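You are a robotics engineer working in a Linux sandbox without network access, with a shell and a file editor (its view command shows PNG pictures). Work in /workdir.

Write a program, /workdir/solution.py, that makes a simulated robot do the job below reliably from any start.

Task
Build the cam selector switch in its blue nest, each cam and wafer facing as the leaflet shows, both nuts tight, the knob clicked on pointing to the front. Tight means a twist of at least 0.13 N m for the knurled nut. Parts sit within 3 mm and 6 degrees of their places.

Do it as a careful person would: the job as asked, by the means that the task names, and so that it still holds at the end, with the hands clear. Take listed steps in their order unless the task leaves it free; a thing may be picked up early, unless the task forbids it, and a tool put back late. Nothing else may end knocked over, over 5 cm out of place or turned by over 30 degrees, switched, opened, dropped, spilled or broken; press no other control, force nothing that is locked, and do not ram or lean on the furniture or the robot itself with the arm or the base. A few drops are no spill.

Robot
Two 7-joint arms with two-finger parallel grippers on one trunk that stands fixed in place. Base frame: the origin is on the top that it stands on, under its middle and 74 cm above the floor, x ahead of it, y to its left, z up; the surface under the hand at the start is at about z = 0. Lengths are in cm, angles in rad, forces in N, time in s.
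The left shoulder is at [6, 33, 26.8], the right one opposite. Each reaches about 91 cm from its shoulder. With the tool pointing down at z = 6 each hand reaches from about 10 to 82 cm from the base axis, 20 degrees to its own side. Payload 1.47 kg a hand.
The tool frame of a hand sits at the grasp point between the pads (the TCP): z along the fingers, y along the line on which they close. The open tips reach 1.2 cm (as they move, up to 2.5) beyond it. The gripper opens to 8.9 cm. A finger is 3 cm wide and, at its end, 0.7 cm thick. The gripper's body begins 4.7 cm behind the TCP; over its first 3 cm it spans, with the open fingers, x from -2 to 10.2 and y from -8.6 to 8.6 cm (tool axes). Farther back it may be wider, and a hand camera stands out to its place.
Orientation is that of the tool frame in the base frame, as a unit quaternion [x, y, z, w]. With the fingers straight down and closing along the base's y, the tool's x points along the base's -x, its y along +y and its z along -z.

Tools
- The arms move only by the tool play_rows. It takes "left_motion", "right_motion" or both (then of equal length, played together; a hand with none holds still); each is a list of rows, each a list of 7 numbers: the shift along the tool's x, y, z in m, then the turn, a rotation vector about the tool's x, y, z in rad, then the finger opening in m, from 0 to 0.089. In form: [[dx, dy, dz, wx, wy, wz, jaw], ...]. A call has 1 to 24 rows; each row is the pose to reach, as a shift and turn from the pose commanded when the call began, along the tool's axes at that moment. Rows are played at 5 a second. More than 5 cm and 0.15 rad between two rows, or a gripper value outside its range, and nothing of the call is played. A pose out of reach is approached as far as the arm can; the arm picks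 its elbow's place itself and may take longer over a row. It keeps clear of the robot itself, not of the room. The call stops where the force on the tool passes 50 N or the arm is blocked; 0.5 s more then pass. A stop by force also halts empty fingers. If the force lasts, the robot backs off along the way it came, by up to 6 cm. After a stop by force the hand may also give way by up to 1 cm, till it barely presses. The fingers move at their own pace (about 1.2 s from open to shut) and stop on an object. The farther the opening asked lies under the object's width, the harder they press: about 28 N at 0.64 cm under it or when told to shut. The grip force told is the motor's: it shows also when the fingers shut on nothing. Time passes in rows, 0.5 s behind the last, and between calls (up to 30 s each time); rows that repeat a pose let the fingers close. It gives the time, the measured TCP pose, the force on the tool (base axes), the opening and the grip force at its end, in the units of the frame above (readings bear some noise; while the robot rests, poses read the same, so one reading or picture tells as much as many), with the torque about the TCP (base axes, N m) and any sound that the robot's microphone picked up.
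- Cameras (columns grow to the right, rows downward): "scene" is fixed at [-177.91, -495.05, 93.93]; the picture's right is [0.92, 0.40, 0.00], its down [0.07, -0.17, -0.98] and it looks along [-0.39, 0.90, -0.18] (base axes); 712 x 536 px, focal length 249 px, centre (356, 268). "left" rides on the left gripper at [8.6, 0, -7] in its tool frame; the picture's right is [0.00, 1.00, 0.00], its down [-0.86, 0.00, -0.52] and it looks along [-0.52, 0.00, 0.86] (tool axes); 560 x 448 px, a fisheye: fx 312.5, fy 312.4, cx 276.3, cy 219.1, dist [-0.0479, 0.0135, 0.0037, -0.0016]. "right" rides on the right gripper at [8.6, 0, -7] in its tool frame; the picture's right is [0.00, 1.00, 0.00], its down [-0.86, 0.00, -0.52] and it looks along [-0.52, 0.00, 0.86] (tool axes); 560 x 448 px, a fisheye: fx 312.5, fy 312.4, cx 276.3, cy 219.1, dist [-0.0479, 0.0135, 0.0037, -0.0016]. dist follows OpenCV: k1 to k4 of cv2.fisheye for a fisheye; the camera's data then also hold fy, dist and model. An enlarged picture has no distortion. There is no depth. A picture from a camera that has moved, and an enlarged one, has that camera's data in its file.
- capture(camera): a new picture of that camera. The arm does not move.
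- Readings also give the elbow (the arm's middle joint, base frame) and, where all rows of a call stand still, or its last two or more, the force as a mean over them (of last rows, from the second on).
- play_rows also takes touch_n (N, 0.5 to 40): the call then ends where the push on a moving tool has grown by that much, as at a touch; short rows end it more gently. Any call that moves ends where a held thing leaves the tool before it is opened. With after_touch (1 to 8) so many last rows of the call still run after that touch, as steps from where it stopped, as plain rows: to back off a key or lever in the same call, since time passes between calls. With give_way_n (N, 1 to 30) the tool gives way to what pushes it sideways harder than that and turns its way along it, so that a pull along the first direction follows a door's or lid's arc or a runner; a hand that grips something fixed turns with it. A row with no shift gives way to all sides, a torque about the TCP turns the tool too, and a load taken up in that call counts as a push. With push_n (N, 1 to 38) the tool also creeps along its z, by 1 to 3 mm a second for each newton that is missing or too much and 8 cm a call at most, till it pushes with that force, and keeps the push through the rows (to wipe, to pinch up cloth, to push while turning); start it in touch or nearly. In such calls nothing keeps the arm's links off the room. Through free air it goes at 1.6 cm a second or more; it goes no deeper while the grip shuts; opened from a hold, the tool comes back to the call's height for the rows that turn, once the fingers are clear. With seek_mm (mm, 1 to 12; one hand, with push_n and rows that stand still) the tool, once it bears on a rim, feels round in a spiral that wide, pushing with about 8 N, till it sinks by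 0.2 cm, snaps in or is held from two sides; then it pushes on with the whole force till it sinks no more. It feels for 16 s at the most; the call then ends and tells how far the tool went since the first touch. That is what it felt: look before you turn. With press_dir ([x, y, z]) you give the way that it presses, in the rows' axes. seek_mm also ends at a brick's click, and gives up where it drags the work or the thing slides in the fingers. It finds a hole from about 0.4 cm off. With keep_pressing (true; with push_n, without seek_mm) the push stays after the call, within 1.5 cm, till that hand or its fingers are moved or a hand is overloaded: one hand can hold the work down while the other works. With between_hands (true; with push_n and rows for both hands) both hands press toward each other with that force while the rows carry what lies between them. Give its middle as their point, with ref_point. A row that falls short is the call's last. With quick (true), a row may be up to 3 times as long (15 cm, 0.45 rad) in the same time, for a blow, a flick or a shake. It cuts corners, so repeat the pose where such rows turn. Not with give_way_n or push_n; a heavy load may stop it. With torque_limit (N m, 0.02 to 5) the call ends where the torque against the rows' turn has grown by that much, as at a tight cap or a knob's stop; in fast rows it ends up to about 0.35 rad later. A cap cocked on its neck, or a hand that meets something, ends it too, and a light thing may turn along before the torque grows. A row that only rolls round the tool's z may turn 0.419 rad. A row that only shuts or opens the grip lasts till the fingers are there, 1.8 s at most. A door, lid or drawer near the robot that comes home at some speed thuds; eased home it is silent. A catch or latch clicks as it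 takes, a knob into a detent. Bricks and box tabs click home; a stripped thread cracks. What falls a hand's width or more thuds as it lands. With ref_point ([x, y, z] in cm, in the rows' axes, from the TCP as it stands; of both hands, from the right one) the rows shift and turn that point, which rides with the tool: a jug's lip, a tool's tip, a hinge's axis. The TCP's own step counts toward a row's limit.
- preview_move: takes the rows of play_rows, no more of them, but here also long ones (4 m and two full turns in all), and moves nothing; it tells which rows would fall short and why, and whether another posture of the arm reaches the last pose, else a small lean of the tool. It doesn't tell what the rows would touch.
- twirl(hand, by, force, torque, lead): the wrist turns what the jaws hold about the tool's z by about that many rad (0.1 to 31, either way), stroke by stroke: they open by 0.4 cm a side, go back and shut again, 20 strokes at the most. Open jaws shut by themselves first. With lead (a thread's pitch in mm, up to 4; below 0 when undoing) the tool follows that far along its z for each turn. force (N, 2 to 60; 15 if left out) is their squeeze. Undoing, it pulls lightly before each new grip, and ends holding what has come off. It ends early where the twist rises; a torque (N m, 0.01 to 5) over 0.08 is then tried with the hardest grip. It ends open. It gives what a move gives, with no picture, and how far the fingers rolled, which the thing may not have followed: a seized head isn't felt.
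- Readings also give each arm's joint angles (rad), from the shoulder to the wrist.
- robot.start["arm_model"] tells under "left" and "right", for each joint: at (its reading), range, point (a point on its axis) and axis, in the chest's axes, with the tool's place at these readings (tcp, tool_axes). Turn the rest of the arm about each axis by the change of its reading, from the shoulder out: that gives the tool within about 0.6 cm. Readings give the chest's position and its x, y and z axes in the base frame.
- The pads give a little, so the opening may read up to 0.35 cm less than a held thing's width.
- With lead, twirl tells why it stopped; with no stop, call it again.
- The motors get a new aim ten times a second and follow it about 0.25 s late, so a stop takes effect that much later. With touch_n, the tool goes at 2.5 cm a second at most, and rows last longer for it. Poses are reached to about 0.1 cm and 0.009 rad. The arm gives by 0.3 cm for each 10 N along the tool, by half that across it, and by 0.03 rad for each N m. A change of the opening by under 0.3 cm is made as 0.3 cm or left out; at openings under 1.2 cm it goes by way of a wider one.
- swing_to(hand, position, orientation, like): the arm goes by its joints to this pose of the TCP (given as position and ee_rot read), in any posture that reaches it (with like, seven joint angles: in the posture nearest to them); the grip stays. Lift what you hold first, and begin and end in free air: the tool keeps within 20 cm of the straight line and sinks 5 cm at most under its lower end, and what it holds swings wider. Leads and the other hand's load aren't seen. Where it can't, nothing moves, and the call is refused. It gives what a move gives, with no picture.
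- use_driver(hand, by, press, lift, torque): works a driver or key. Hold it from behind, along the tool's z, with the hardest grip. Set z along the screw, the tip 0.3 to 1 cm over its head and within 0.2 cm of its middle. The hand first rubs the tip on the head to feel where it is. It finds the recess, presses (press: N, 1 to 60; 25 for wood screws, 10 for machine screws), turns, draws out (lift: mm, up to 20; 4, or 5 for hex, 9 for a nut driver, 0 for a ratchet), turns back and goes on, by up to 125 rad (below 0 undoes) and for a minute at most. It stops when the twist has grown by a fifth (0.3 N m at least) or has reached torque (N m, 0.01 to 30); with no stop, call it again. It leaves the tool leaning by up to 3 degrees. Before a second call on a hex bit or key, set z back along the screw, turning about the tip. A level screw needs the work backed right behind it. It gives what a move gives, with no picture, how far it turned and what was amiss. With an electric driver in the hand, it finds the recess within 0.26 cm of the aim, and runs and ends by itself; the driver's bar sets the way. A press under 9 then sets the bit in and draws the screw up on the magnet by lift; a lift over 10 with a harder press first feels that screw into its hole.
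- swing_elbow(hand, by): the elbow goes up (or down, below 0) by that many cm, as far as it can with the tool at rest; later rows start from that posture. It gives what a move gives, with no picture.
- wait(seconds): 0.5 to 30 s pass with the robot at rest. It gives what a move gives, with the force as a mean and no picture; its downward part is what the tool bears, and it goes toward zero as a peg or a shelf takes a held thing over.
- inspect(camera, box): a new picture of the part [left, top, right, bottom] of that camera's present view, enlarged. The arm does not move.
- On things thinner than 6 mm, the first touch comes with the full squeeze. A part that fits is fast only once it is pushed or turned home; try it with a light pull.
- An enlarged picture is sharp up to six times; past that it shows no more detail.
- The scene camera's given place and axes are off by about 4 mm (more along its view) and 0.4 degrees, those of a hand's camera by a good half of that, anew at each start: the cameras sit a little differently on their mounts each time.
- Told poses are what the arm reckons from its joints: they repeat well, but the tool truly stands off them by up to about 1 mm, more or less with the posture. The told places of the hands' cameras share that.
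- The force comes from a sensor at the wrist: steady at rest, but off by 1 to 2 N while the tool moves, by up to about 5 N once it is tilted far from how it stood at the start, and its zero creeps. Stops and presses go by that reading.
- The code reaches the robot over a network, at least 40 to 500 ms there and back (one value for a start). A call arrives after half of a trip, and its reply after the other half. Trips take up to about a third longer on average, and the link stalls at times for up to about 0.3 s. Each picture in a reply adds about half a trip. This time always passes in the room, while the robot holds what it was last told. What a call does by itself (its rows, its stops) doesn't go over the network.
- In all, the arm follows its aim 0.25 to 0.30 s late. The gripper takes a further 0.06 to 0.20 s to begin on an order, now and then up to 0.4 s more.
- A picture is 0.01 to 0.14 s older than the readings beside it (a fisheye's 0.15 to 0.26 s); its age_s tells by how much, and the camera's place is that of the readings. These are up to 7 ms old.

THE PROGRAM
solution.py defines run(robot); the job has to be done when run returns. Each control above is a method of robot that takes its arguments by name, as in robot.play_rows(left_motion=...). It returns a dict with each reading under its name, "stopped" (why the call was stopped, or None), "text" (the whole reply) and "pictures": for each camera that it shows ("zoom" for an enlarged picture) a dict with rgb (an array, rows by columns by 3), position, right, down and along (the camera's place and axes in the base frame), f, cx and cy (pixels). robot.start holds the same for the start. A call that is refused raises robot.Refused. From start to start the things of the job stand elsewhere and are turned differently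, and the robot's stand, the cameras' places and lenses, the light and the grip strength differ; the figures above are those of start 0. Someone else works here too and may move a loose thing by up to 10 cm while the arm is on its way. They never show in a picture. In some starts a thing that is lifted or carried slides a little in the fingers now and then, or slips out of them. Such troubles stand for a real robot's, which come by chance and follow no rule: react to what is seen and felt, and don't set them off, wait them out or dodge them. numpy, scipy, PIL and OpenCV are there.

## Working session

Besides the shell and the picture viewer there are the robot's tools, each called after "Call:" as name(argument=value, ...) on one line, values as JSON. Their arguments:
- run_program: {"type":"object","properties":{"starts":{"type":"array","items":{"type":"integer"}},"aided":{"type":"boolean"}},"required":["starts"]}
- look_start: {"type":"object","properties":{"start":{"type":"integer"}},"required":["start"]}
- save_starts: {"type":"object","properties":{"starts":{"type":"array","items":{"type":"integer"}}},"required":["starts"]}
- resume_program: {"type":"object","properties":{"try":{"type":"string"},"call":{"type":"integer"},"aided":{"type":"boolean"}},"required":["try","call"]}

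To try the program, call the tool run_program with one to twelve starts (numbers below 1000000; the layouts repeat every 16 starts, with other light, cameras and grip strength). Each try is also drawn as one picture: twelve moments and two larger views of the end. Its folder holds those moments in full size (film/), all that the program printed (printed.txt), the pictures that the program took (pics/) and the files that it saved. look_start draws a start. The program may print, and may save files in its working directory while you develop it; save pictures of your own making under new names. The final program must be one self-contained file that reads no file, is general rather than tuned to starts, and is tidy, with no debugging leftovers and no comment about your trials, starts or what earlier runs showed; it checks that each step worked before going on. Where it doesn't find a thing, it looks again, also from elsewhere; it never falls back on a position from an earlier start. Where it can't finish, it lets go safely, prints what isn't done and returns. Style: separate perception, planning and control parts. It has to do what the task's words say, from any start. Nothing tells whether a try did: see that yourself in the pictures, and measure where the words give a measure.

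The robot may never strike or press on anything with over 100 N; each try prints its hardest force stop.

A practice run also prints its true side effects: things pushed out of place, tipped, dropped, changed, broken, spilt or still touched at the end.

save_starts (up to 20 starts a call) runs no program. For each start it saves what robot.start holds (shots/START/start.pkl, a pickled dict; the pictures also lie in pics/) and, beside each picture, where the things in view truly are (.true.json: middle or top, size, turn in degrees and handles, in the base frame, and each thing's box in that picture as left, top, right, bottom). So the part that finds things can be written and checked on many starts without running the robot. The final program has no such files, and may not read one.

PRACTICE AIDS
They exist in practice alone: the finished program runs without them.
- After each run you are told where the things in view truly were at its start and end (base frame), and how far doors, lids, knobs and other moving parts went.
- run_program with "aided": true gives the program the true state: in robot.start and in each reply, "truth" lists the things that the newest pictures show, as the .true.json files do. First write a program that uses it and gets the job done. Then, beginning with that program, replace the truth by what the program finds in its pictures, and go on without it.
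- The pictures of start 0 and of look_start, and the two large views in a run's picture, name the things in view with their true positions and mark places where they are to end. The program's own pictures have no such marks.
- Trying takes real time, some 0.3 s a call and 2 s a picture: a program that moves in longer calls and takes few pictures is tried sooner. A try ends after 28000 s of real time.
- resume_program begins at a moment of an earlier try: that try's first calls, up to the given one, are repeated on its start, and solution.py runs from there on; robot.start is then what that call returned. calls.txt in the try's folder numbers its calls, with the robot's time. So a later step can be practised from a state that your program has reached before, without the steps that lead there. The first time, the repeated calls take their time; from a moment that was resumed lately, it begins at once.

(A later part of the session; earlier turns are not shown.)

Call:
resume_program(try="030_start81", call=84, aided=true)

```text
start 81: the program ran to its end; ended at 927 s after 351 calls; force stops 0; side effects: none; picture: runs/044_start81/film.png
truly, at the start (base frame, cm): oven thermostat middle [13.9, -7.8, 5.1], turned -141.0 degrees; red switch cam middle [20.7, -24.2, 0.5], turned -13.0 degrees; contact wafer middle [24.0, 7.6, 0.5], turned -95.0 degrees; yellow switch cam middle [33.4, -43.8, 0.5], turned 171.0 degrees; contact wafer middle [34.2, 6.3, 0.5], turned -101.0 degrees; blue switch cam middle [13.2, -45.5, 0.5], turned -79.0 degrees; contact wafer middle [22.1, 20.2, 0.5], turned -113.0 degrees; green switch cam middle [27.5, -41.1, 0.5], turned 52.0 degrees; contact wafer middle [37.3, 23.2, 0.5], turned -82.0 degrees; selector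 front plate middle [42.4, -16.9, 0.7], turned -68.0 degrees; knurled nut middle [34.4, -25.7, 0.6], turned -108.0 degrees; knurled nut middle [26.4, -35.1, 0.6], turned -128.0 degrees; selector knob middle [41.0, -53.7, 1.0], turned -118.0 degrees; selector switch leaflet middle [59.8, -20.7, 13.3], turned -94.0 degrees
truly, at the end (base frame, cm): oven thermostat middle [34.9, 39.2, 5.1], turned -30.0 degrees; red switch cam middle [20.7, -24.2, 0.5], turned -13.0 degrees; contact wafer middle [24.0, 7.6, 0.5], turned -95.0 degrees; yellow switch cam middle [33.4, -43.8, 0.5], turned 171.0 degrees; contact wafer middle [34.2, 6.3, 0.5], turned -101.0 degrees; blue switch cam middle [13.2, -45.5, 0.5], turned -79.0 degrees; contact wafer middle [22.1, 20.2, 0.5], turned -113.0 degrees; green switch cam middle [27.5, -41.1, 0.5], turned 52.0 degrees; contact wafer middle [37.3, 23.2, 0.5], turned -82.0 degrees; selector front plate middle [42.4, -16.9, 0.7], turned -68.0 degrees; knurled nut middle [34.4, -25.7, 0.6], turned -108.0 degrees; knurled nut middle [26.4, -35.1, 0.6], turned -128.0 degrees; selector knob middle [41.0, -53.7, 1.0], turned -118.0 degrees
DBG state /workdir/runs/030_start81/state01.pkl 146.1 146.1
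Trying again: the base slipped.
DBG found base [10.034 -3.855  2.785] tilt 109
LOST no base was found
```

Call:
resume_program(try="030_start83", call=201, aided=true)

```text
start 83: the program ran to its end; ended at 401 s after 45 calls; force stops 0; side effects: none; picture: runs/045_start83/film.png
truly, at the start (base frame, cm): oven thermostat middle [18.5, -6.3, 5.1], turned 55.0 degrees; red switch cam middle [14.4, -28.1, 0.5], turned -38.0 degrees; contact wafer middle [19.1, 6.0, 0.5], turned 117.0 degrees; yellow switch cam middle [40.5, -43.1, 0.5], turned -36.0 degrees; contact wafer middle [30.8, 10.0, 0.5], turned -102.0 degrees; blue switch cam middle [14.8, -35.6, 0.5], turned 83.0 degrees; contact wafer middle [13.7, 18.3, 0.5], turned 51.0 degrees; green switch cam middle [22.3, -39.0, 0.5], turned 104.0 degrees; contact wafer middle [53.4, 22.7, 0.5], turned -120.0 degrees; selector front plate middle [36.4, -2.7, 1.3], turned 83.0 degrees; knurled nut middle [21.7, -24.2, 0.6], turned -91.0 degrees; knurled nut middle [29.6, -32.0, 0.6], turned -127.0 degrees; selector knob middle [41.4, -49.9, 1.0], turned 76.0 degrees; selector switch leaflet middle [59.2, -23.2, 13.3], turned -84.0 degrees
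truly, at the end (base frame, cm): oven thermostat middle [30.7, -13.0, 6.3], turned -90.0 degrees; red switch cam middle [30.2, -13.0, 4.6], turned -179.0 degrees; contact wafer middle [30.0, -12.9, 4.6], turned -90.0 degrees; yellow switch cam middle [40.5, -43.1, 0.5], turned -36.0 degrees; contact wafer middle [30.8, 10.0, 0.5], turned -102.0 degrees; blue switch cam middle [14.8, -35.6, 0.5], turned 83.0 degrees; contact wafer middle [13.7, 18.3, 0.5], turned 51.0 degrees; green switch cam middle [22.3, -39.0, 0.5], turned 104.0 degrees; contact wafer middle [53.4, 22.7, 0.5], turned -120.0 degrees; selector front plate middle [36.4, -2.7, 1.3], turned 83.0 degrees; knurled nut middle [21.7, -24.2, 0.6], turned -91.0 degrees; knurled nut middle [29.6, -32.0, 0.6], turned -127.0 degrees; selector knob middle [41.4, -49.9, 1.0], turned 76.0 degrees
DBG state /workdir/runs/030_start83/state02.pkl 324.7 324.7
Trying again: the wafer slipped.
DBG found wafer [ 30.149 -11.418   5.22 ] tilt 12
DBG wafer seated 394 s
DBG tilted selector front plate [36.4, -2.7, 1.3] 9
```

Call:
resume_program(try="030_start89", call=429, aided=true)

```text
start 89: the program ran to its end; ended at 974 s after 88 calls; force stops 0; side effects: none; picture: runs/046_start89/film.png
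truly, at the start (base frame, cm): oven thermostat middle [11.4, -8.5, 5.1], turned 171.0 degrees; red switch cam middle [12.9, -19.9, 0.5], turned -64.0 degrees; contact wafer middle [18.1, 23.8, 0.5], turned -100.0 degrees; yellow switch cam middle [26.9, -39.2, 0.5], turned -42.0 degrees; contact wafer middle [44.2, 26.5, 0.5], turned -45.0 degrees; blue switch cam middle [21.4, -22.4, 0.5], turned -140.0 degrees; contact wafer middle [21.5, 39.3, 0.5], turned -68.0 degrees; green switch cam middle [32.7, -28.8, 0.5], turned 59.0 degrees; contact wafer middle [33.7, 41.3, 0.5], turned -78.0 degrees; selector front plate middle [30.3, -23.4, 1.7], turned -56.0 degrees; knurled nut middle [34.6, -12.4, 0.6], turned -96.0 degrees; selector knob middle [32.9, -45.2, 1.0], turned -142.0 degrees; selector switch leaflet middle [48.4, -8.2, 13.3], turned -86.0 degrees
truly, at the end (base frame, cm): oven thermostat middle [30.8, -3.0, 6.3], turned -90.0 degrees; red switch cam middle [30.2, -3.0, 4.6], turned 179.0 degrees; contact wafer middle [30.1, -3.0, 6.8], turned -90.0 degrees; yellow switch cam middle [30.6, -2.6, 5.7], turned 90.0 degrees; contact wafer middle [30.1, -3.0, 4.6], turned -90.0 degrees; blue switch cam middle [30.9, -3.0, 6.7], turned 0.0 degrees; contact wafer middle [21.5, 39.3, 0.5], turned -68.0 degrees; green switch cam middle [30.6, -3.4, 7.8], turned -91.0 degrees; contact wafer middle [30.1, -3.0, 5.7], turned 90.0 degrees; selector front plate middle [30.3, -23.4, 1.7], turned -56.0 degrees; knurled nut middle [34.6, -12.7, 0.6], turned -95.0 degrees
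DBG state /workdir/runs/030_start89/state08.pkl 795.0 795.0
Trying again: the green cam slipped.
DBG found green cam [ 35.08  -10.126   1.045] tilt 90
DBG high carry green cam
DBG found green cam [ 39.176 -39.054   0.575] tilt 0
DBG green cam seated 966 s
DBG tilted yellow switch cam [30.6, -2.6, 5.7] 180
DBG tilted blue switch cam [30.9, -3.0, 6.7] 180
DBG tilted contact wafer [30.1, -3.0, 5.7] 180
DBG tilted selector front plate [30.3, -23.4, 1.7] 13
```

Call:
resume_program(try="030_start87", call=133, aided=true)

```text
start 87: the program ran to its end; ended at 411 s after 118 calls; force stops 0; side effects: none; picture: runs/047_start87/film.png
truly, at the start (base frame, cm): oven thermostat middle [27.3, -1.2, 5.1], turned -120.0 degrees; red switch cam middle [19.0, -43.6, 0.5], turned -69.0 degrees; contact wafer middle [15.7, 3.9, 0.5], turned -93.0 degrees; yellow switch cam middle [36.5, -53.3, 0.5], turned -49.0 degrees; contact wafer middle [40.1, 6.7, 0.5], turned 1.0 degrees; blue switch cam middle [20.1, -50.6, 0.5], turned -66.0 degrees; contact wafer middle [27.6, 13.6, 0.5], turned -124.0 degrees; green switch cam middle [42.7, -41.2, 0.5], turned 45.0 degrees; contact wafer middle [43.4, 18.9, 0.5], turned -122.0 degrees; selector front plate middle [18.6, -59.2, 0.7], turned 52.0 degrees; knurled nut middle [30.5, -35.0, 0.6], turned -98.0 degrees; knurled nut middle [34.9, -33.1, 0.6], turned -69.0 degrees; selector knob middle [35.3, -64.6, 1.0], turned 151.0 degrees; selector switch leaflet middle [58.1, -20.7, 13.3], turned -86.0 degrees
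truly, at the end (base frame, cm): oven thermostat middle [30.7, -18.0, 6.3], turned -90.0 degrees; red switch cam middle [30.2, -18.0, 4.6], turned 179.0 degrees; contact wafer middle [15.7, 3.9, 0.5], turned -93.0 degrees; yellow switch cam middle [36.5, -53.3, 0.5], turned -49.0 degrees; contact wafer middle [40.1, 6.7, 0.5], turned 1.0 degrees; blue switch cam middle [20.1, -50.6, 0.5], turned -66.0 degrees; contact wafer middle [27.6, 13.6, 0.5], turned -124.0 degrees; green switch cam middle [42.7, -41.2, 0.5], turned 45.0 degrees; contact wafer middle [43.4, 18.9, 0.5], turned -122.0 degrees; selector front plate middle [18.6, -59.2, 0.7], turned 52.0 degrees; knurled nut middle [30.5, -35.0, 0.6], turned -98.0 degrees; knurled nut middle [34.9, -33.1, 0.6], turned -69.0 degrees; selector knob middle [35.3, -64.6, 1.0], turned 151.0 degrees
DBG state /workdir/runs/030_start87/state02.pkl 192.2 192.2
Trying again: the red cam slipped.
DBG found red cam [ 24.602 -44.19    0.552] tilt 180
DBG found red cam [ 39.648 -36.239   1.021] tilt 90
DBG found red cam [ 25.745 -47.759   0.543] tilt 0
DBG red cam seated 405 s
```

```bash
cd /workdir; grep -n "PICK\|examined\|twins\|spots\|candidate" runs/044_start81/log.txt | cut -c1-220 | head -24; echo; awk '/PICK nut/{n++} n>=2 && n<=4' runs/043_start82/log.txt | grep -v "snap\|swing\|still there" | cut -c1-200 | head -80
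```

```text
17:  spots [] [('0.41', '[11.160 -5.290 1.500 | yaw 0.00 tilt 0.00 0.00]')]
30:  twins [(0.89, 491.0), (0.51, -inf), (0.48, -inf), (0.83, -inf)]
34:  examined base [11.160 -5.290 1.500 | yaw 0.00 tilt 0.00 0.00] (np.float64(4.677886213720683), np.float64(4.677886213720683), 2.0) 3 -> ('[14.435 -6.434 3.628 | yaw 59.00 tilt 46.85 -27.30]', array([10.034, -3.855,  
35:PICK base left [14.435 -6.434 3.628 | yaw 59.00 tilt 46.85 -27.30] hold [0.000 1.533 6.107 | yaw -90.00 tilt -0.00 -54.22] lean 0.0 cost 16.6
63:   candidate base 0.80 0.99 [34.790 38.996 0.048 | yaw -29.87 tilt 0.00 0.00]
64:  spots ['[35.213 39.733 1.500 | yaw 0.00 tilt 0.00 0.00]'] [('0.60', '[34.714 38.729 1.500 | yaw 0.00 tilt 0.00 0.00]')]
77:  twins [(0.3, -261.0), (0.22, -inf), (0.24, -inf), (0.33, -221.0)]
81:  examined base [35.213 39.733 1.500 | yaw 0.00 tilt 0.00 0.00] (np.float64(4.677886213720683), np.float64(4.677886213720683), 2.0) 3 -> False
122:   candidate base 0.80 0.97 [34.798 38.995 -0.031 | yaw -30.00 tilt 0.00 0.00]
123:  spots ['[35.223 39.731 1.500 | yaw 0.00 tilt 0.00 0.00]'] [('0.47', '[34.000 39.750 1.500 | yaw 0.00 tilt 0.00 0.00]')]
145:  twins [(0.31, -261.0), (0.22, -inf), (0.23, -inf), (0.34, -211.0)]
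149:  examined base [35.223 39.731 1.500 | yaw 0.00 tilt 0.00 0.00] (np.float64(4.677886213720683), np.float64(4.677886213720683), 2.0) 3 -> False
159:  twins [(0.34, -94.0), (0.24, -424.0), (0.26, -462.0), (0.37, -66.0)]
163:  examined base [30.445 -13.032 5.500 | yaw -90.10 tilt 0.00 0.00] (6.5, 6.5, 4.5) 3 -> False
204:   candidate base 0.76 0.99 [34.786 38.969 -0.028 | yaw -30.04 tilt 0.00 0.00]
205:  spots ['[35.212 39.705 1.500 | yaw 0.00 tilt 0.00 0.00]'] [('0.45', '[35.000 39.000 1.500 | yaw 0.00 tilt 0.00 0.00]')]
227:  twins [(0.32, -inf), (0.29, -inf), (0.26, -inf), (0.31, -inf)]
231:  examined base [35.212 39.705 1.500 | yaw 0.00 tilt 0.00 0.00] (np.float64(4.677886213720683), np.float64(4.677886213720683), 2.0) 3 -> False
241:  twins [(0.37, -201.0), (0.23, -446.0), (0.25, -inf), (0.35, -243.0)]
245:  examined base [30.445 -13.032 5.500 | yaw -90.10 tilt 0.00 0.00] (6.5, 6.5, 4.5) 3 -> False
286:   candidate base 0.84 0.96 [34.789 38.985 -0.013 | yaw -29.96 tilt 0.00 0.00]
287:  spots ['[35.213 39.721 1.500 | yaw 0.00 tilt 0.00 0.00]'] [('0.50', '[34.250 39.750 1.500 | yaw 0.00 tilt 0.00 0.00]'), ('0.04', '[40.000 23.750 1.500 | yaw 0.00 tilt 0.00 0.00]')]
309:  twins [(0.33, -251.0), (0.22, -inf), (0.25, -inf), (0.34, -237.0)]
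313:  examined base [35.213 39.721 1.500 | yaw 0.00 tilt 0.00 0.00] (np.float64(4.677886213720683), np.float64(4.677886213720683), 2.0) 3 -> False

PICK nut right [38.404 -19.390 1.089 | yaw 82.16 tilt -0.27 -0.01] hold [-0.000 -0.421 -2.009 | yaw -90.00 tilt 0.00 27.70] lean 0.5 cost 1.3
     r t 1175.2 [30.490 -14.930 20.010 | yaw -118.25 tilt 0.02 -0.26] miss [-0.027  0.04  -0.01 ] F [ 0.  -0.2  0.3] Mz 0.0 gap 8.88 
     r t 1177.5 [30.490 -14.900 19.980 | yaw -118.41 tilt 0.06 -0.10] miss [-0.001  0.026  0.02 ] F [-0.5 -0.1  0.3] Mz 0.01 gap 3.0 
     r t 1179.6 [47.940 -20.740 20.010 | yaw 171.95 tilt 27.52 -3.94] miss [-0.016  0.021 -0.003] F [-0.5 -0.2  0.4] Mz 0.0 gap 3.0 
     r t 1182.3 [40.470 -19.630 6.180 | yaw 172.06 tilt 27.43 -3.90] miss [-0.013 -0.048 -0.003] F [-0.4  0.   0.5] Mz 0.0 gap 3.0 
  lying [38.623 -19.388 1.242 | yaw 85.85 tilt 0.40 -0.24] share 1.00
     r t 1184.4 [40.260 -19.570 5.410 | yaw 175.73 tilt 28.10 -2.27] miss [-0.005  0.048  0.022] F [-0.5 -0.3  0.2] Mz -0.01 gap 3.0 
     r t 1187.2 [39.060 -19.400 3.220 | yaw 175.85 tilt 28.10 -2.35] miss [ 0.014 -0.027  0.023] F [-0.3 -0.2  0.7] Mz 0.0 gap 3.0 
     r t 1189.1 [39.070 -19.410 3.240 | yaw 175.85 tilt 28.07 -2.35] miss [ 0.014 -0.018  0.001] F [-0.2  0.1  1. ] Mz 0.0 gap 2.01 
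     r t 1191.5 [39.080 -19.420 6.290 | yaw 175.85 tilt 28.07 -2.35] miss [-0.001 -0.009 -0.048] F [-0.3 -0.1  0.4] Mz 0.0 gap 2.01 
     r t 1196.8 [36.880 1.460 5.680 | yaw 146.24 tilt -44.44 29.43] miss [ 0.06  -0.039 -0.021] F [-0.1  0.5  0.4] Mz -0.02 gap 2.01 
     r t 1198.0 [36.840 1.460 5.630 | yaw 146.24 tilt -44.44 29.43] miss [ 0.002 -0.017 -0.033] F [0.2 0.2 0.3] Mz -0.03 gap 2.01 
  held share 1.00 change [-0.005  0.058  0.04   0.007  0.     0.001] dev [0.02  0.016 0.044 0.015 0.012 0.   ]
     r t 1202.7 [36.840 1.420 2.570 | yaw 146.24 tilt -44.44 29.43] miss [0.002 0.012 0.039] F [0.1 0.4 0.6] Mz -0.03 gap 2.01 
     r t 1204.2 [36.820 1.430 2.590 | yaw 146.55 tilt -44.43 29.39] miss [0.012 0.014 0.011] F [0.  0.3 0.7] Mz -0.02 gap 2.49 
     r t 1206.0 [36.830 1.440 2.590 | yaw 146.42 tilt -44.39 29.43] miss [0.013 0.    0.014] F [0.3 0.3 0.6] Mz -0.03 gap 3.27 
     r t 1209.1 [33.660 3.530 4.060 | yaw 146.42 tilt -44.39 29.43] miss [-0.023  0.009 -0.057] F [0.1 0.5 0.6] Mz -0.05 gap 3.27 
     r t 1211.3 [33.650 3.530 20.010 | yaw 146.42 tilt -44.34 29.44] miss [-0.017  0.014 -0.069] F [0.4 0.5 0.9] Mz -0.06 gap 3.27 
     r t 1213.2 [33.670 3.450 19.960 | yaw 146.42 tilt -44.35 29.52] miss [-0.041  0.07   0.006] F [0.2 0.5 0.6] Mz -0.05 gap 8.88 
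     r t 1218.5 [38.570 0.270 27.040 | yaw -82.62 tilt 0.00 0.00] miss [ 0.006 -0.008 -0.04 ] F [-0.2 -0.1  0.8] Mz 0.0 gap 8.88 
     r t 1219.7 [38.550 0.280 27.020 | yaw -82.62 tilt 0.00 0.00] miss [ 0.019 -0.027 -0.02 ] F [-0.2  0.1  0.8] Mz 0.0 gap 8.88 
     r t 1223.4 [38.560 0.250 26.990 | yaw 174.04 tilt 0.01 0.23] miss [-0.017  0.016  0.01 ] F [-0.1  0.2  0.7] Mz 0.01 gap 8.88 
     r t 1224.5 [38.560 0.250 27.000 | yaw 174.16 tilt 0.01 0.23] miss [-0.017  0.016  0.   ] F [-0.1  0.1  0.7] Mz 0.02 gap 8.88 
   candidate nut 0.89 1.00 [40.427 -0.613 -0.002 | yaw 0.00 tilt 0.00 0.00]
  spots ['[40.427 -0.613 1.500 | yaw 0.00 tilt 0.00 0.00]'] [('0.06', '[31.079 -11.235 1.500 | yaw 0.00 tilt 0.00 0.00]'), ('0.88', '[40.579 -0.485 1.500 | yaw 0.00 tilt 0.00 0.00]')]
     r t 1227.4 [43.320 2.110 20.000 | yaw -136.67 tilt -0.11 -0.04] miss [-0.027 -0.002  0.   ] F [-0.1  0.   1.2] Mz 0.01 gap 8.88 
     r t 1228.5 [43.320 2.110 20.050 | yaw -136.67 tilt 0.04 -0.11] miss [-0.027 -0.002 -0.05 ] F [-0.2  0.1  0.9] Mz 0.02 gap 8.88 
     r t 1232.5 [36.590 0.510 20.010 | yaw -16.44 tilt 0.24 0.08] miss [-0.002 -0.008 -0.01 ] F [0.  0.3 0.9] Mz 0.01 gap 8.88 
     r t 1233.6 [36.580 0.500 20.010 | yaw -16.55 tilt 0.23 -0.03] miss [ 0.005 -0.021 -0.01 ] F [0.  0.2 0.8] Mz 0.01 gap 8.88 
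     r t 1239.8 [41.330 -4.560 20.020 | yaw 102.91 tilt -0.09 0.07] miss [ 0.049  0.002 -0.02 ] F [-0.1  0.3  0.8] Mz 0.01 gap 8.88 
     r t 1240.9 [41.320 -4.540 20.020 | yaw 103.07 tilt -0.09 0.07] miss [ 0.027  0.007 -0.02 ] F [-0.1  0.2  0.8] Mz 0.01 gap 8.88 
  twins [(0.92, 392.0), (0.86, -inf), (0.86, -inf), (0.92, 392.0)]
  examined nut [40.427 -0.613 1.500 | yaw 0.00 tilt 0.00 0.00] (np.float64(2.055090082779363), np.float64(2.055090082779363), 2.0) 3 -> ('[40.420 -0.640 1.102 | yaw -88.74 tilt 0.02 0.20]', array([40.
PICK nut right [40.420 -0.640 1.102 | yaw -88.74 tilt 0.02 0.20] hold [-0.418 0.000 -2.009 | yaw 180.00 tilt 27.64 0.00] lean 0.5 cost 1.1
     r t 1251.0 [41.320 -4.550 20.010 | yaw 103.07 tilt -0.09 0.07] miss [ 0.037  0.01  -0.01 ] F [-0.2  0.1  0.7] Mz 0.01 gap 2.91 
     r t 1252.8 [40.680 -10.280 20.030 | yaw 91.17 tilt 0.67 -27.54] miss [-0.008 -0.042 -0.03 ] F [-0.2  0.2  0.8] Mz 0.0 gap 2.91 
     r t 1255.5 [40.470 -2.690 6.150 | yaw 91.25 tilt 0.77 -27.46] miss [-0.017 -0.003  0.049] F [-0.2 -0.1  0.9] Mz 0.0 gap 2.91 
  lying [40.461 -0.838 1.276 | yaw -87.41 tilt 0.25 -0.03] share 1.00
     r t 1257.7 [40.590 -2.400 5.520 | yaw 92.26 tilt 1.41 -27.81] miss [-0.076 -0.04  -0.011] F [-0.3  0.1  0.9] Mz -0.02 gap 2.91 
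     r t 1260.4 [40.510 -1.260 3.300 | yaw 92.26 tilt 1.49 -27.74] miss [-0.003 -0.021 -0.016] F [-0.4 -0.2  1. ] Mz -0.02 gap 2.91 
     r t 1262.3 [40.620 -1.270 3.520 | yaw 92.35 tilt 1.28 -27.83] miss [-0.097 -0.13  -0.216] F [-0.2 -0.6  5.7] Mz -0.01 gap 0.0 
     r t 1264.9 [40.590 -1.270 3.520 | yaw 92.26 tilt 1.49 -27.74] miss [-0.098 -0.1   -0.215] F [-0.3 -0.1  1. ] Mz -0.02 gap 2.88 
TROUBLE the nut did not come between the fingers
     r t 1267.3 [40.990 -10.540 20.030 | yaw 92.59 tilt 1.26 -27.75] miss [ 0.05  -0.01  -0.062] F [-0.3  0.   0.9] Mz -0.01 gap 2.88 
     r t 1269.2 [40.990 -10.500 20.010 | yaw 92.59 tilt 1.41 -27.74] miss [ 0.024 -0.012 -0.025] F [-0.4  0.   1. ] Mz -0.02 gap 8.88 
     r t 1273.5 [40.470 -0.850 27.000 | yaw -85.38 tilt -0.08 0.08] miss [-0.013  0.008  0.   ] F [-0.1 -0.2  0.9] Mz 0.0 gap 8.88 
     r t 1274.6 [40.460 -0.860 26.990 | yaw -85.38 tilt -0.08 0.08] miss [-0.022 -0.003  0.01 ] F [-0.1  0.   0.7] Mz 0.01 gap 8.88 
     r t 1278.3 [40.430 -0.820 27.040 | yaw 171.40 tilt 0.11 -0.12] miss [-0.033 -0.013 -0.04 ] F [-0.1  0.3  0.8] Mz 0.01 gap 8.88 
     r t 1279.5 [40.450 -0.840 27.030 | yaw 171.51 tilt 0.11 -0.12] miss [-0.011  0.004 -0.03 ] F [-0.2  0.2  0.7] Mz 0.0 gap 8.88 
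   candidate nut 0.90 1.00 [40.592 -0.093 -0.043 | yaw 0.00 tilt 0.00 0.00]
  spots ['[40.592 -0.093 1.500 | yaw 0.00 tilt 0.00 0.00]'] [('0.09', '[31.211 -11.088 1.500 | yaw 0.00 tilt 0.00 0.00]'), ('0.88', '[40.211 0.162 1.500 | yaw 0.00 tilt 0.00 0.00]')]
     r t 1282.4 [43.480 2.710 19.990 | yaw -136.31 tilt 0.21 0.09] miss [ 0.024 -0.041  0.01 ] F [-0.1 -0.1  1. ] Mz 0.02 gap 8.88 
     r t 1283.5 [43.480 2.680 20.000 | yaw -136.46 tilt 0.21 0.08] miss [ 0.004 -0.019  0.   ] F [ 0.  -0.1  1. ] Mz 0.01 gap 8.88 
     r t 1287.5 [36.690 1.000 20.000 | yaw -16.21 tilt -0.11 0.02] miss [ 0.052 -0.033  0.   ] F [-0.1  0.1  1. ] Mz 0.01 gap 8.88 
     r t 1288.7 [36.700 1.000 19.990 | yaw -16.33 tilt -0.11 0.02] miss [ 0.042 -0.03   0.01 ] F [-0.1  0.1  0.9] Mz 0.01 gap 8.88 
     r t 1294.8 [41.490 -4.010 20.010 | yaw 103.40 tilt -0.05 -0.25] miss [ 0.019  0.023 -0.01 ] F [-0.1  0.3  0.9] Mz 0.0 gap 8.88 
     r t 1296.1 [41.480 -4.000 20.010 | yaw 103.49 tilt -0.05 -0.25] miss [ 0.007  0.03  -0.01 ] F [-0.1  0.2  1. ] Mz 0.01 gap 8.88 
  twins [(0.93, 398.0), (0.87, -inf), (0.87, -inf), (0.93, 398.0)]
  examined nut [40.592 -0.093 1.500 | yaw 0.00 tilt 0.00 0.00] (np.float64(2.055090082779363), np.float64(2.055090082779363), 2.0) 3 -> ('[40.603 -0.082 1.072 | yaw 42.25 tilt -0.45 0.48]', array([40.
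PICK nut left [40.603 -0.082 1.072 | yaw 42.25 tilt -0.45 0.48] hold [0.218 -0.377 -2.007 | yaw -60.00 tilt -13.98 24.22] lean 0.5 cost 1.9
     l t 1307.4 [15.830 89.810 25.830 | yaw -99.49 tilt 0.01 0.16] miss [ 0.   -0.    0.02] F [ 1.2 -0.4  0.4] Mz -0.03 gap 2.91 
     r t 1310.3 [38.580 -45.000 28.830 | yaw 44.67 tilt 0.11 0.04] miss [-0.156 -0.016 -0.032] F [-0.1  0.   0.7] Mz 0.0 gap 8.88 
     r t 1313.7 [15.810 -89.710 25.810 | yaw 99.66 tilt -0.16 -0.01] miss [-0.076 -0.027  0.044] F [0.1 0.2 0.8] Mz 0.01 gap 8.88 
     l t 1316.2 [39.760 40.640 28.780 | yaw -167.94 tilt 0.00 0.00] miss [-0.031 -0.009  0.018] F [ 1.2 -0.4  0.1] Mz -0.03 gap 2.91 
     l t 1318.9 [42.510 -9.570 20.000 | yaw 102.57 tilt 5.64 -26.87] miss [ 0.017  0.038 -0.009] F [ 1.2 -0.2  0.2] Mz 0.05 gap 2.91 
     l t 1321.6 [41.030 -2.100 6.130 | yaw 102.14 tilt 5.47 -26.96] miss [-0.015 -0.019  0.036] F [ 1.2 -0.1  0.4] Mz 0.05 gap 2.91 
  lying [40.679 -0.189 1.236 | yaw 43.32 tilt -0.02 -0.44] share 0.99
     l t 1323.7 [41.130 -1.850 5.390 | yaw 103.11 tilt 6.56 -27.56] miss [ 0.041 -0.065  0.003] F [ 1.3 -0.2  0.3] Mz 0.06 gap 2.91 
     l t 1326.4 [40.790 -0.620 3.210 | yaw 103.01 tilt 6.53 -27.55] miss [ 0.01  -0.013  0.028] F [ 1.1 -0.3  0.3] Mz 0.05 gap 2.91 
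     l t 1328.1 [40.780 -0.620 3.200 | yaw 103.53 tilt 6.66 -27.54] miss [ 0.013 -0.003  0.038] F [ 1.1 -0.1  0.6] Mz 0.05 gap 1.95 
     l t 1330.4 [40.790 -0.630 6.240 | yaw 103.61 tilt 6.74 -27.44] miss [ 0.004 -0.01  -0.003] F [ 1.2 -0.1  0.1] Mz 0.04 gap 1.95 
     l t 1335.0 [42.330 1.730 5.590 | yaw 43.68 tilt 38.82 36.73] miss [-0.003 -0.014  0.027] F [ 1.1 -0.5  0.1] Mz -0.18 gap 1.95 
     l t 1336.0 [42.310 1.720 5.590 | yaw 43.68 tilt 38.87 36.65] miss [ 0.005 -0.008  0.047] F [ 1.  -0.5  0.1] Mz -0.18 gap 1.95 
  held share 1.00 change [-0.058  0.13   0.102  0.007  0.003 -0.003] dev [0.019 0.019 0.045 0.014 0.014 0.   ]
     l t 1340.6 [42.380 1.830 2.610 | yaw 43.27 tilt 38.57 36.72] miss [-0.019  0.037  0.047] F [ 1.3 -0.4  0.1] Mz -0.19 gap 1.95 
     l t 1342.1 [42.380 1.830 2.620 | yaw 43.27 tilt 38.57 36.72] miss [-0.009  0.037  0.044] F [ 1.2 -0.4  0.3] Mz -0.19 gap 2.43 
     l t 1343.8 [42.380 1.830 2.620 | yaw 43.27 tilt 38.57 36.72] miss [-0.009  0.037  0.044] F [ 1.1 -0.3  0.3] Mz -0.18 gap 3.24 
     l t 1346.9 [45.210 4.440 4.130 | yaw 43.40 tilt 38.53 36.75] miss [-0.022 -0.022 -0.091] F [ 1.3 -0.2  0.2] Mz -0.17 gap 3.24 
     l t 1349.0 [45.070 4.440 19.940 | yaw 43.40 tilt 38.53 36.75] miss [-0.052  0.074  0.03 ] F [ 1.1 -0.4  0.2] Mz -0.19 gap 3.24 
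     l t 1350.9 [45.070 4.420 19.970 | yaw 43.27 tilt 38.62 36.71] miss [-0.02   0.06   0.032] F [ 1.2 -0.4  0.3] Mz -0.19 gap 8.88 
```

```bash
cd /workdir; ls; ls dev dev/src; wc -l dev/src/*; cp -r dev/src dev/src_v4; cat dev/build.sh
```

```text
__pycache__
cases
dev
pics
runs
shots
solution.py
start0
dev:
build.sh
data.py
dbg.py
dims.py
dims_parts.py
drop.py
env.py
exp1.py
exp2.py
exp3.py
exp4.py
exp5.py
exp5b.py
exp6.py
exp7.py
exp8.py
kin0.py
lib0.py
mont.py
rect.py
resume.py
scene0.pkl
scene1.pkl
scene10.pkl
scene11.pkl
scene12.pkl
scene13.pkl
scene14.pkl
scene15.pkl
scene2.pkl
scene3.pkl
scene4.pkl
scene5.pkl
scene6.pkl
scene7.pkl
scene8.pkl
scene9.pkl
sn.py
src
src_v1
src_v2
src_v3
sub.py
test_carry.py
test_detect.py
test_fit.py
test_plan.py
test_right.py
test_search.py

dev/src:
00_head.py
10_shapes.py
20_fit.py
22_detect.py
23_search.py
24_scene.py
30_kin.py
32_plan.py
40_arm.py
50_job.py
    96 dev/src/00_head.py
   227 dev/src/10_shapes.py
   202 dev/src/20_fit.py
   227 dev/src/22_detect.py
   126 dev/src/23_search.py
    94 dev/src/24_scene.py
   206 dev/src/30_kin.py
   275 dev/src/32_plan.py
   194 dev/src/40_arm.py
   534 dev/src/50_job.py
  2181 total
#!/bin/bash
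# usage: build.sh [extra dev files] | build.sh final
cd /workdir
if [ "$1" = final ]; then cat dev/src/*.py | grep -v DBG > solution.py
else cat dev/src/*.py dev/dbg.py "$@" > solution.py; fi
python3 -m py_compile solution.py && wc -l solution.py
```

```bash
cd /workdir; cat dev/src/00_head.py dev/src/10_shapes.py
```

```text
"""Builds the cam selector switch in its nest with two arms and their hand cameras.

Lengths are in cm and angles in rad. A pose is a 4 x 4 matrix in the base frame.
The file has five parts: geometry, shapes, perception, planning and control.
"""
import itertools
from dataclasses import dataclass, replace

import cv2
import numpy as np
from scipy import fft, ndimage
from scipy.sparse import csgraph
from scipy.spatial import ConvexHull
from scipy.spatial.transform import Rotation

# ======================================================================================
# Geometry
# ======================================================================================


def wrap(angle):
    return (angle + np.pi) % (2 * np.pi) - np.pi


def rot_z(angle):
    c, s, o = np.cos(angle), np.sin(angle), np.zeros(np.shape(angle))
    return np.stack([c, -s, o, s, c, o, o, o, o + 1], -1).reshape(o.shape + (3, 3))


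def rot_y(angle):
    c, s, o = np.cos(angle), np.sin(angle), np.zeros(np.shape(angle))
    return np.stack([c, o, s, o, o + 1, o, -s, o, c], -1).reshape(o.shape + (3, 3))


def frame(position=(0, 0, 0), rotation=np.eye(3)):
    pose = np.eye(4)
    pose[:3, :3], pose[:3, 3] = rotation, position
    return pose


def level(x=0.0, y=0.0, z=0.0, yaw=0.0):
    return frame((x, y, z), rot_z(yaw))


def twist(six):
    """The pose given by a shift and a rotation vector."""
    return frame(six[:3], Rotation.from_rotvec(six[3:]).as_matrix())


def untwist(pose):
    return np.r_[pose[:3, 3], Rotation.from_matrix(pose[:3, :3]).as_rotvec()]


def inverse(pose):
    return frame(-pose[:3, :3].T @ pose[:3, 3], pose[:3, :3].T)


def apply(pose, points):
    return np.asarray(points, float) @ pose[:3, :3].T + pose[:3, 3]


def raised(pose, height):
    return level(z=height) @ pose


def yaw_of(pose):
    return np.arctan2(pose[1, 0] - pose[0, 1], pose[0, 0] + pose[1, 1])


def tilt_of(pose):
    return np.arccos(np.clip(pose[2, 2], -1, 1))


def flattened(pose):
    return level(*pose[:3, 3], yaw_of(pose))


def apart(a, b):
    """Level distance between two poses."""
    return np.linalg.norm(a[:2, 3] - b[:2, 3])


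def unit(vectors):
    return vectors / np.maximum(np.linalg.norm(vectors, axis=-1, keepdims=True), 1e-9)


def scattered_directions(count):
    """Unit vectors spread evenly over the sphere."""
    z, angles = 1 - (2 * np.arange(count) + 1) / count, np.arange(count) * np.pi * (3 - np.sqrt(5))
    return np.c_[np.sqrt(1 - z ** 2) * np.cos(angles), np.sqrt(1 - z ** 2) * np.sin(angles), z]


UP = np.array([0.0, 0.0, 1.0])
DOWN = frame(rotation=np.diag([-1.0, 1.0, -1.0]))  # tool pointing down, its camera toward -x


# ======================================================================================
# Shapes: the parts, the furniture and the gripper as convex solids and drawn outlines
# ======================================================================================


class Solid:
    """A convex body with its edges and the faces that meet in them."""

    def __init__(self, corners):
        corners = np.asarray(corners, float)
        hull = ConvexHull(corners)
        self.corners = corners[hull.vertices]
        self.planes = np.unique(hull.equations.round(6), axis=0)
        edges = [(*corners[np.delete(hull.simplices[i], k)], hull.equations[i, :3], hull.equations[j, :3])
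                 for i, others in enumerate(hull.neighbors) for k, j in enumerate(others)
                 if i < j and hull.equations[i, :3] @ hull.equations[j, :3] < 0.9999]
        self.edges = np.array(edges)

    def distance(self, points):
        """A lower bound of the distance; below 0 inside."""
        return (points @ self.planes[:, :3].T + self.planes[:, 3]).max(-1)

    def hides(self, points, eye, margin):
        """Whether the body, grown by the margin, stands between the points and the eye."""
        outside = points @ self.planes[:, :3].T + self.planes[:, 3] - margin
        rate = (eye - points) @ self.planes[:, :3].T
        rate = np.where(np.abs(rate) < 1e-9, 1e-9, rate)
        crossing = -outside / rate
        enters = np.where(rate < 0, crossing, 0).max(1)
        leaves = np.where(rate > 0, crossing, 1).min(1)
        return np.maximum(enters, 0) < np.minimum(leaves, 1)


def rectangle(x0, x1, y0, y1):
    return np.array([(x0, y0), (x1, y0), (x1, y1), (x0, y1)], float)


def circle(radius, x=0.0, y=0.0, sides=24):
    angles = np.arange(sides) * 2 * np.pi / sides
    return np.c_[x + radius * np.cos(angles), y + radius * np.sin(angles)]


def at_height(outline, z):
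    return np.c_[outline, np.full(len(outline), z)]


def loft(*sections):
    return Solid(np.vstack([at_height(outline, z) for outline, z in sections]))


def prism(outline, z0, z1):
    return loft((outline, z0), (outline, z1))


def box(x0, x1, y0, y1, z0, z1):
    return prism(rectangle(x0, x1, y0, y1), z0, z1)


def square(half):
    return rectangle(-half, half, -half, half)


class Shape:
    """A rigid thing: solids, marks on its upper faces and its underside, and bulk whose edges are not matched."""

    def __init__(self, solids, marks=(), bulk=(), spacing=0.15):
        self.solids = list(solids) + list(bulk)
        self.corners = np.vstack([solid.corners for solid in self.solids])
        self.low, self.high = self.corners.min(0), self.corners.max(0)
        self.radius = np.linalg.norm(self.corners[:, :2], axis=1).max()
        self.middle = (self.low + self.high) / 2
        self.extent = np.linalg.norm(self.corners - self.middle, axis=1).max()
        cloud = np.vstack([self._sample(solid.edges, spacing)[:, 0] for solid in self.solids] + [self.corners])
        self.cloud = cloud[np.unique((cloud / spacing).round(), axis=0, return_index=True)[1]]
        samples = []
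        for mark in marks:
            face = UP if mark[0, 2] > 0 else -UP
            samples.append(self._sample([(a, b, face, face) for a, b in zip(mark, np.roll(mark, -1, 0))], spacing))
        for solid in solids:
            own = self._sample(solid.edges, spacing)
            for other in self.solids:
                if other is not solid:
                    own = own[other.distance(own[:, 0]) > 0.02]
            samples.append(own)
        samples = np.concatenate(samples) if samples else np.zeros((0, 4, 3))
        self.points, self.tangents, self.faces = samples[:, 0], samples[:, 1], samples[:, 2:]
        bend = (self.faces[:, 0] * self.faces[:, 1]).sum(1)
        self.drawn = (bend < 0.75) | (bend > 0.99999)

    @staticmethod
    def _sample(edges, spacing):
        samples = []
        for a, b, first, second in edges:
            count = max(1, round(np.linalg.norm(b - a) / spacing))
            samples += [(a + (b - a) * (k + 0.5) / count, unit(b - a), first, second) for k in range(count)]
        return np.array(samples)

    def distance(self, points):
        return np.min([solid.distance(points) for solid in self.solids], axis=0)

    def hides(self, points, eye, margin):
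        return np.any([solid.hides(points, eye, margin) for solid in self.solids], axis=0)

    def seen_from(self, eye):
        """Which edge samples show from a point given in the shape's own frame."""
        facing = (self.faces * unit(eye - self.points)[:, None]).sum(2) > 0
        shown = np.flatnonzero((facing[:, 0] != facing[:, 1]) | (facing.all(1) & self.drawn))
        return shown[~self.hides(self.points[shown], eye, -0.01)]


# Each part's frame lies under its axis, on its lowest face. In the finished switch x runs
# along the line of the studs to the viewer's right, and -y is the front.
STUD_X = 3.3
LAYER = 1.1
CAM_HEIGHT = 1.07
NUT_HEIGHT = 1.08
KNOB_HEIGHT = 2.0
PLATE_THICKNESS = 0.22
NEST_TOP = 1.2
DECK_TOP = 2.84
STUD_TOP = 8.5
SHAFT_TOP = 10.2
SIDES = (-1, 1)


def nest_shape():
    bolts = [(5.5 * i, 4.0 * j) for i in SIDES for j in SIDES]
    slab = rectangle(-6.5, 6.5, -5.0, 5.0)
    top = rectangle(-6.305, 6.305, -4.805, 4.805)
    walls = [box(-2.9, 2.7, -2.2, 2.2, NEST_TOP, NEST_TOP + 1.2)]
    heads = [prism(circle(0.42, x, y, 12), NEST_TOP + 0.1, NEST_TOP + 0.48) for x, y in bolts]
    return Shape([loft((slab, 0.15), (slab, NEST_TOP - 0.2), (top, NEST_TOP))],
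                 [at_height(circle(0.528, x, y), NEST_TOP + 0.05) for x, y in bolts], walls + heads, 0.3)


def base_shape():
    """The bulb lies behind it, along +y."""
    deck = loft((rectangle(-4.1, 4.1, -2.2, 2.2), DECK_TOP - 0.04), (rectangle(-4.06, 4.06, -2.16, 2.16), DECK_TOP))
    shaft = loft((square(0.3), DECK_TOP), (square(0.3), SHAFT_TOP - 0.3), (square(0.155), SHAFT_TOP))
    studs = [prism(circle(0.23, i * STUD_X), DECK_TOP, STUD_TOP - 1.2) for i in SIDES]
    threads = [loft((circle(0.25, i * STUD_X), STUD_TOP - 1.2), (circle(0.25, i * STUD_X), STUD_TOP - 0.13),
                    (circle(0.15, i * STUD_X), STUD_TOP)) for i in SIDES]
    bulb = Solid([(i * 2.92, y, z) for i in SIDES for y, z in circle(0.2, 3.7, 0.46, 12)])
    return Shape([deck, shaft, *studs, *threads, bulb], bulk=[box(-2.2, 2.2, -1.7, 1.7, 0, DECK_TOP - 0.1)])


def cam_shape():
    """The lobe points along x and bears a dot on top."""
    half = np.array([(0.5, 0.96), (1.75, 0.305), (1.826, 0.12)])
    dot = at_height(circle(0.2, 1.42, sides=12), CAM_HEIGHT + 0.01)
    return Shape([prism(circle(1.155), 0, CAM_HEIGHT), prism(np.r_[half, half * (1, -1)], 0, CAM_HEIGHT)],
                 [dot] + [at_height(square(0.335), z) for z in (0, CAM_HEIGHT)], spacing=0.08)


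def wafer_shape():
    """The tabs point along -y."""
    ends = [box(i * 2.42, i * 4.1, -2.43, 2.43, 0, LAYER) for i in SIDES]
    bars = [box(-2.42, 2.42, j * 2.075, j * 2.43, 0, LAYER) for j in SIDES]
    tabs = [box(i * 2.68, i * 3.33, -3.46, -2.43, 0.53, 0.6) for i in SIDES]
    springs = [box(i * 2.15, i * 2.42, -1.45, 1.45, 0.2, 0.95) for i in SIDES]
    holes = [at_height(circle(0.3, i * STUD_X, sides=16), z) for i in SIDES for z in (0, LAYER)]
    return Shape(ends + bars + tabs, holes, springs)


def plate_shape():
    sheet = box(-4.1, 4.1, -2.43, 2.43, 0, PLATE_THICKNESS)
    lips = [box(-2.0, 2.0, j * 2.29, j * 2.435, PLATE_THICKNESS, 0.83) for j in SIDES]
    holes = [at_height(circle(0.31, i * STUD_X, sides=16), z) for i in SIDES for z in (0, PLATE_THICKNESS)]
    bore = [at_height(circle(0.475), z) for z in (0, 1.42)]
    return Shape([sheet, prism(circle(0.675), PLATE_THICKNESS, 1.42), *lips], holes + bore)


def nut_shape():
    """A knurled rim over a narrow boss."""
    bore = [at_height(circle(0.29, sides=16), NUT_HEIGHT), at_height(circle(0.33, sides=16), 0)]
    return Shape([prism(circle(0.97), 0.27, NUT_HEIGHT), prism(circle(0.58), 0, 0.24)], bore, spacing=0.08)


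def knob_shape():
    """It has twenty flutes; the pointer lies along -y."""
    flutes = [loft((circle(1.79, sides=20)[k::2], 0), (circle(1.78, sides=20)[k::2], KNOB_HEIGHT)) for k in (0, 1)]
    return Shape([*flutes, box(-0.128, 0.128, -1.865, -0.21, 0.2, 2.06)], spacing=0.1)


def stand_shape():
    """The small H-shaped stand that is bolted down beside the nest."""
    return Shape([box(i * 2.0, i * 2.81, -1.79, 1.79, 0, 0.97) for i in SIDES] + [box(-2, 2, -0.75, 0.75, 0, 0.2)],
                 bulk=[box(-1.4, 1.4, -0.4, 0.4, 0.2, 0.65)])


def leaflet_shape():
    """An easel; its frame lies in the middle of its front edge."""
    easel = Solid([(i * 21.0, y, z) for i in SIDES for y, z in ((0, 0), (15.3, 26.5), (19.3, 0))])
    return Shape([], bulk=[easel], spacing=0.5)


SHAPES = {"nest": nest_shape(), "base": base_shape(), "cam": cam_shape(), "wafer": wafer_shape(),
          "plate": plate_shape(), "nut": nut_shape(), "knob": knob_shape(), "stand": stand_shape(),
          "leaflet": leaflet_shape(),
          "pillar": Shape([], bulk=[prism(circle(6.3), 0, 1.2), prism(circle(4.6, sides=12), 0, 30)], spacing=0.5),
          "pole": Shape([], bulk=[prism(circle(4.8), 0, 8), prism(circle(2.5, -2, sides=8), 8, 30)], spacing=0.5)}

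CAMERA_MOUNT = frame((8.575, 0, -7), rot_y(-0.5435) @ rot_z(np.pi / 2))
PALM = (-2.2, 2.2, -5.2, 5.2, -12, -4.7)
CAMERA_BOX = (2.0, 10.3, -4.0, 4.0, -12, -4.7)
WRIST_BOX = (-5.0, 5.0, -7.0, 7.0, -20, -8.0)
WIDEST = 8.9


def tip_reach(opening):
    """How far the finger tips stand beyond the TCP; they move on a 5.5 cm link."""
    return np.sqrt(5.5 ** 2 - (opening / 2 - 0.9) ** 2) - 3.0


def finger_boxes(opening):
    """The fingers and their links in the tool frame, each as x0, x1, y0, y1, z0, z1."""
    y, z = opening / 2, tip_reach(opening)
    half = [(1.5, y, y + 0.7, z - 4.3, z), (1.0, y, y + 1.35, z - 4.3, z - 1.05),
            (1.33, y, y + 1.7, z - 5.2, z - 3.9), (1.33, y + 0.5, max(y + 4.3, 6.6), z - 8.0, z - 5.2)]
    return [(-x, x, j * y0, j * y1, z0, z1) for x, y0, y1, z0, z1 in half for j in SIDES]


def gripper_shape(opening):
    """What of the gripper its camera can see."""
    return Shape([], bulk=[box(*b) for b in finger_boxes(opening) + [PALM]], spacing=9.0)
```

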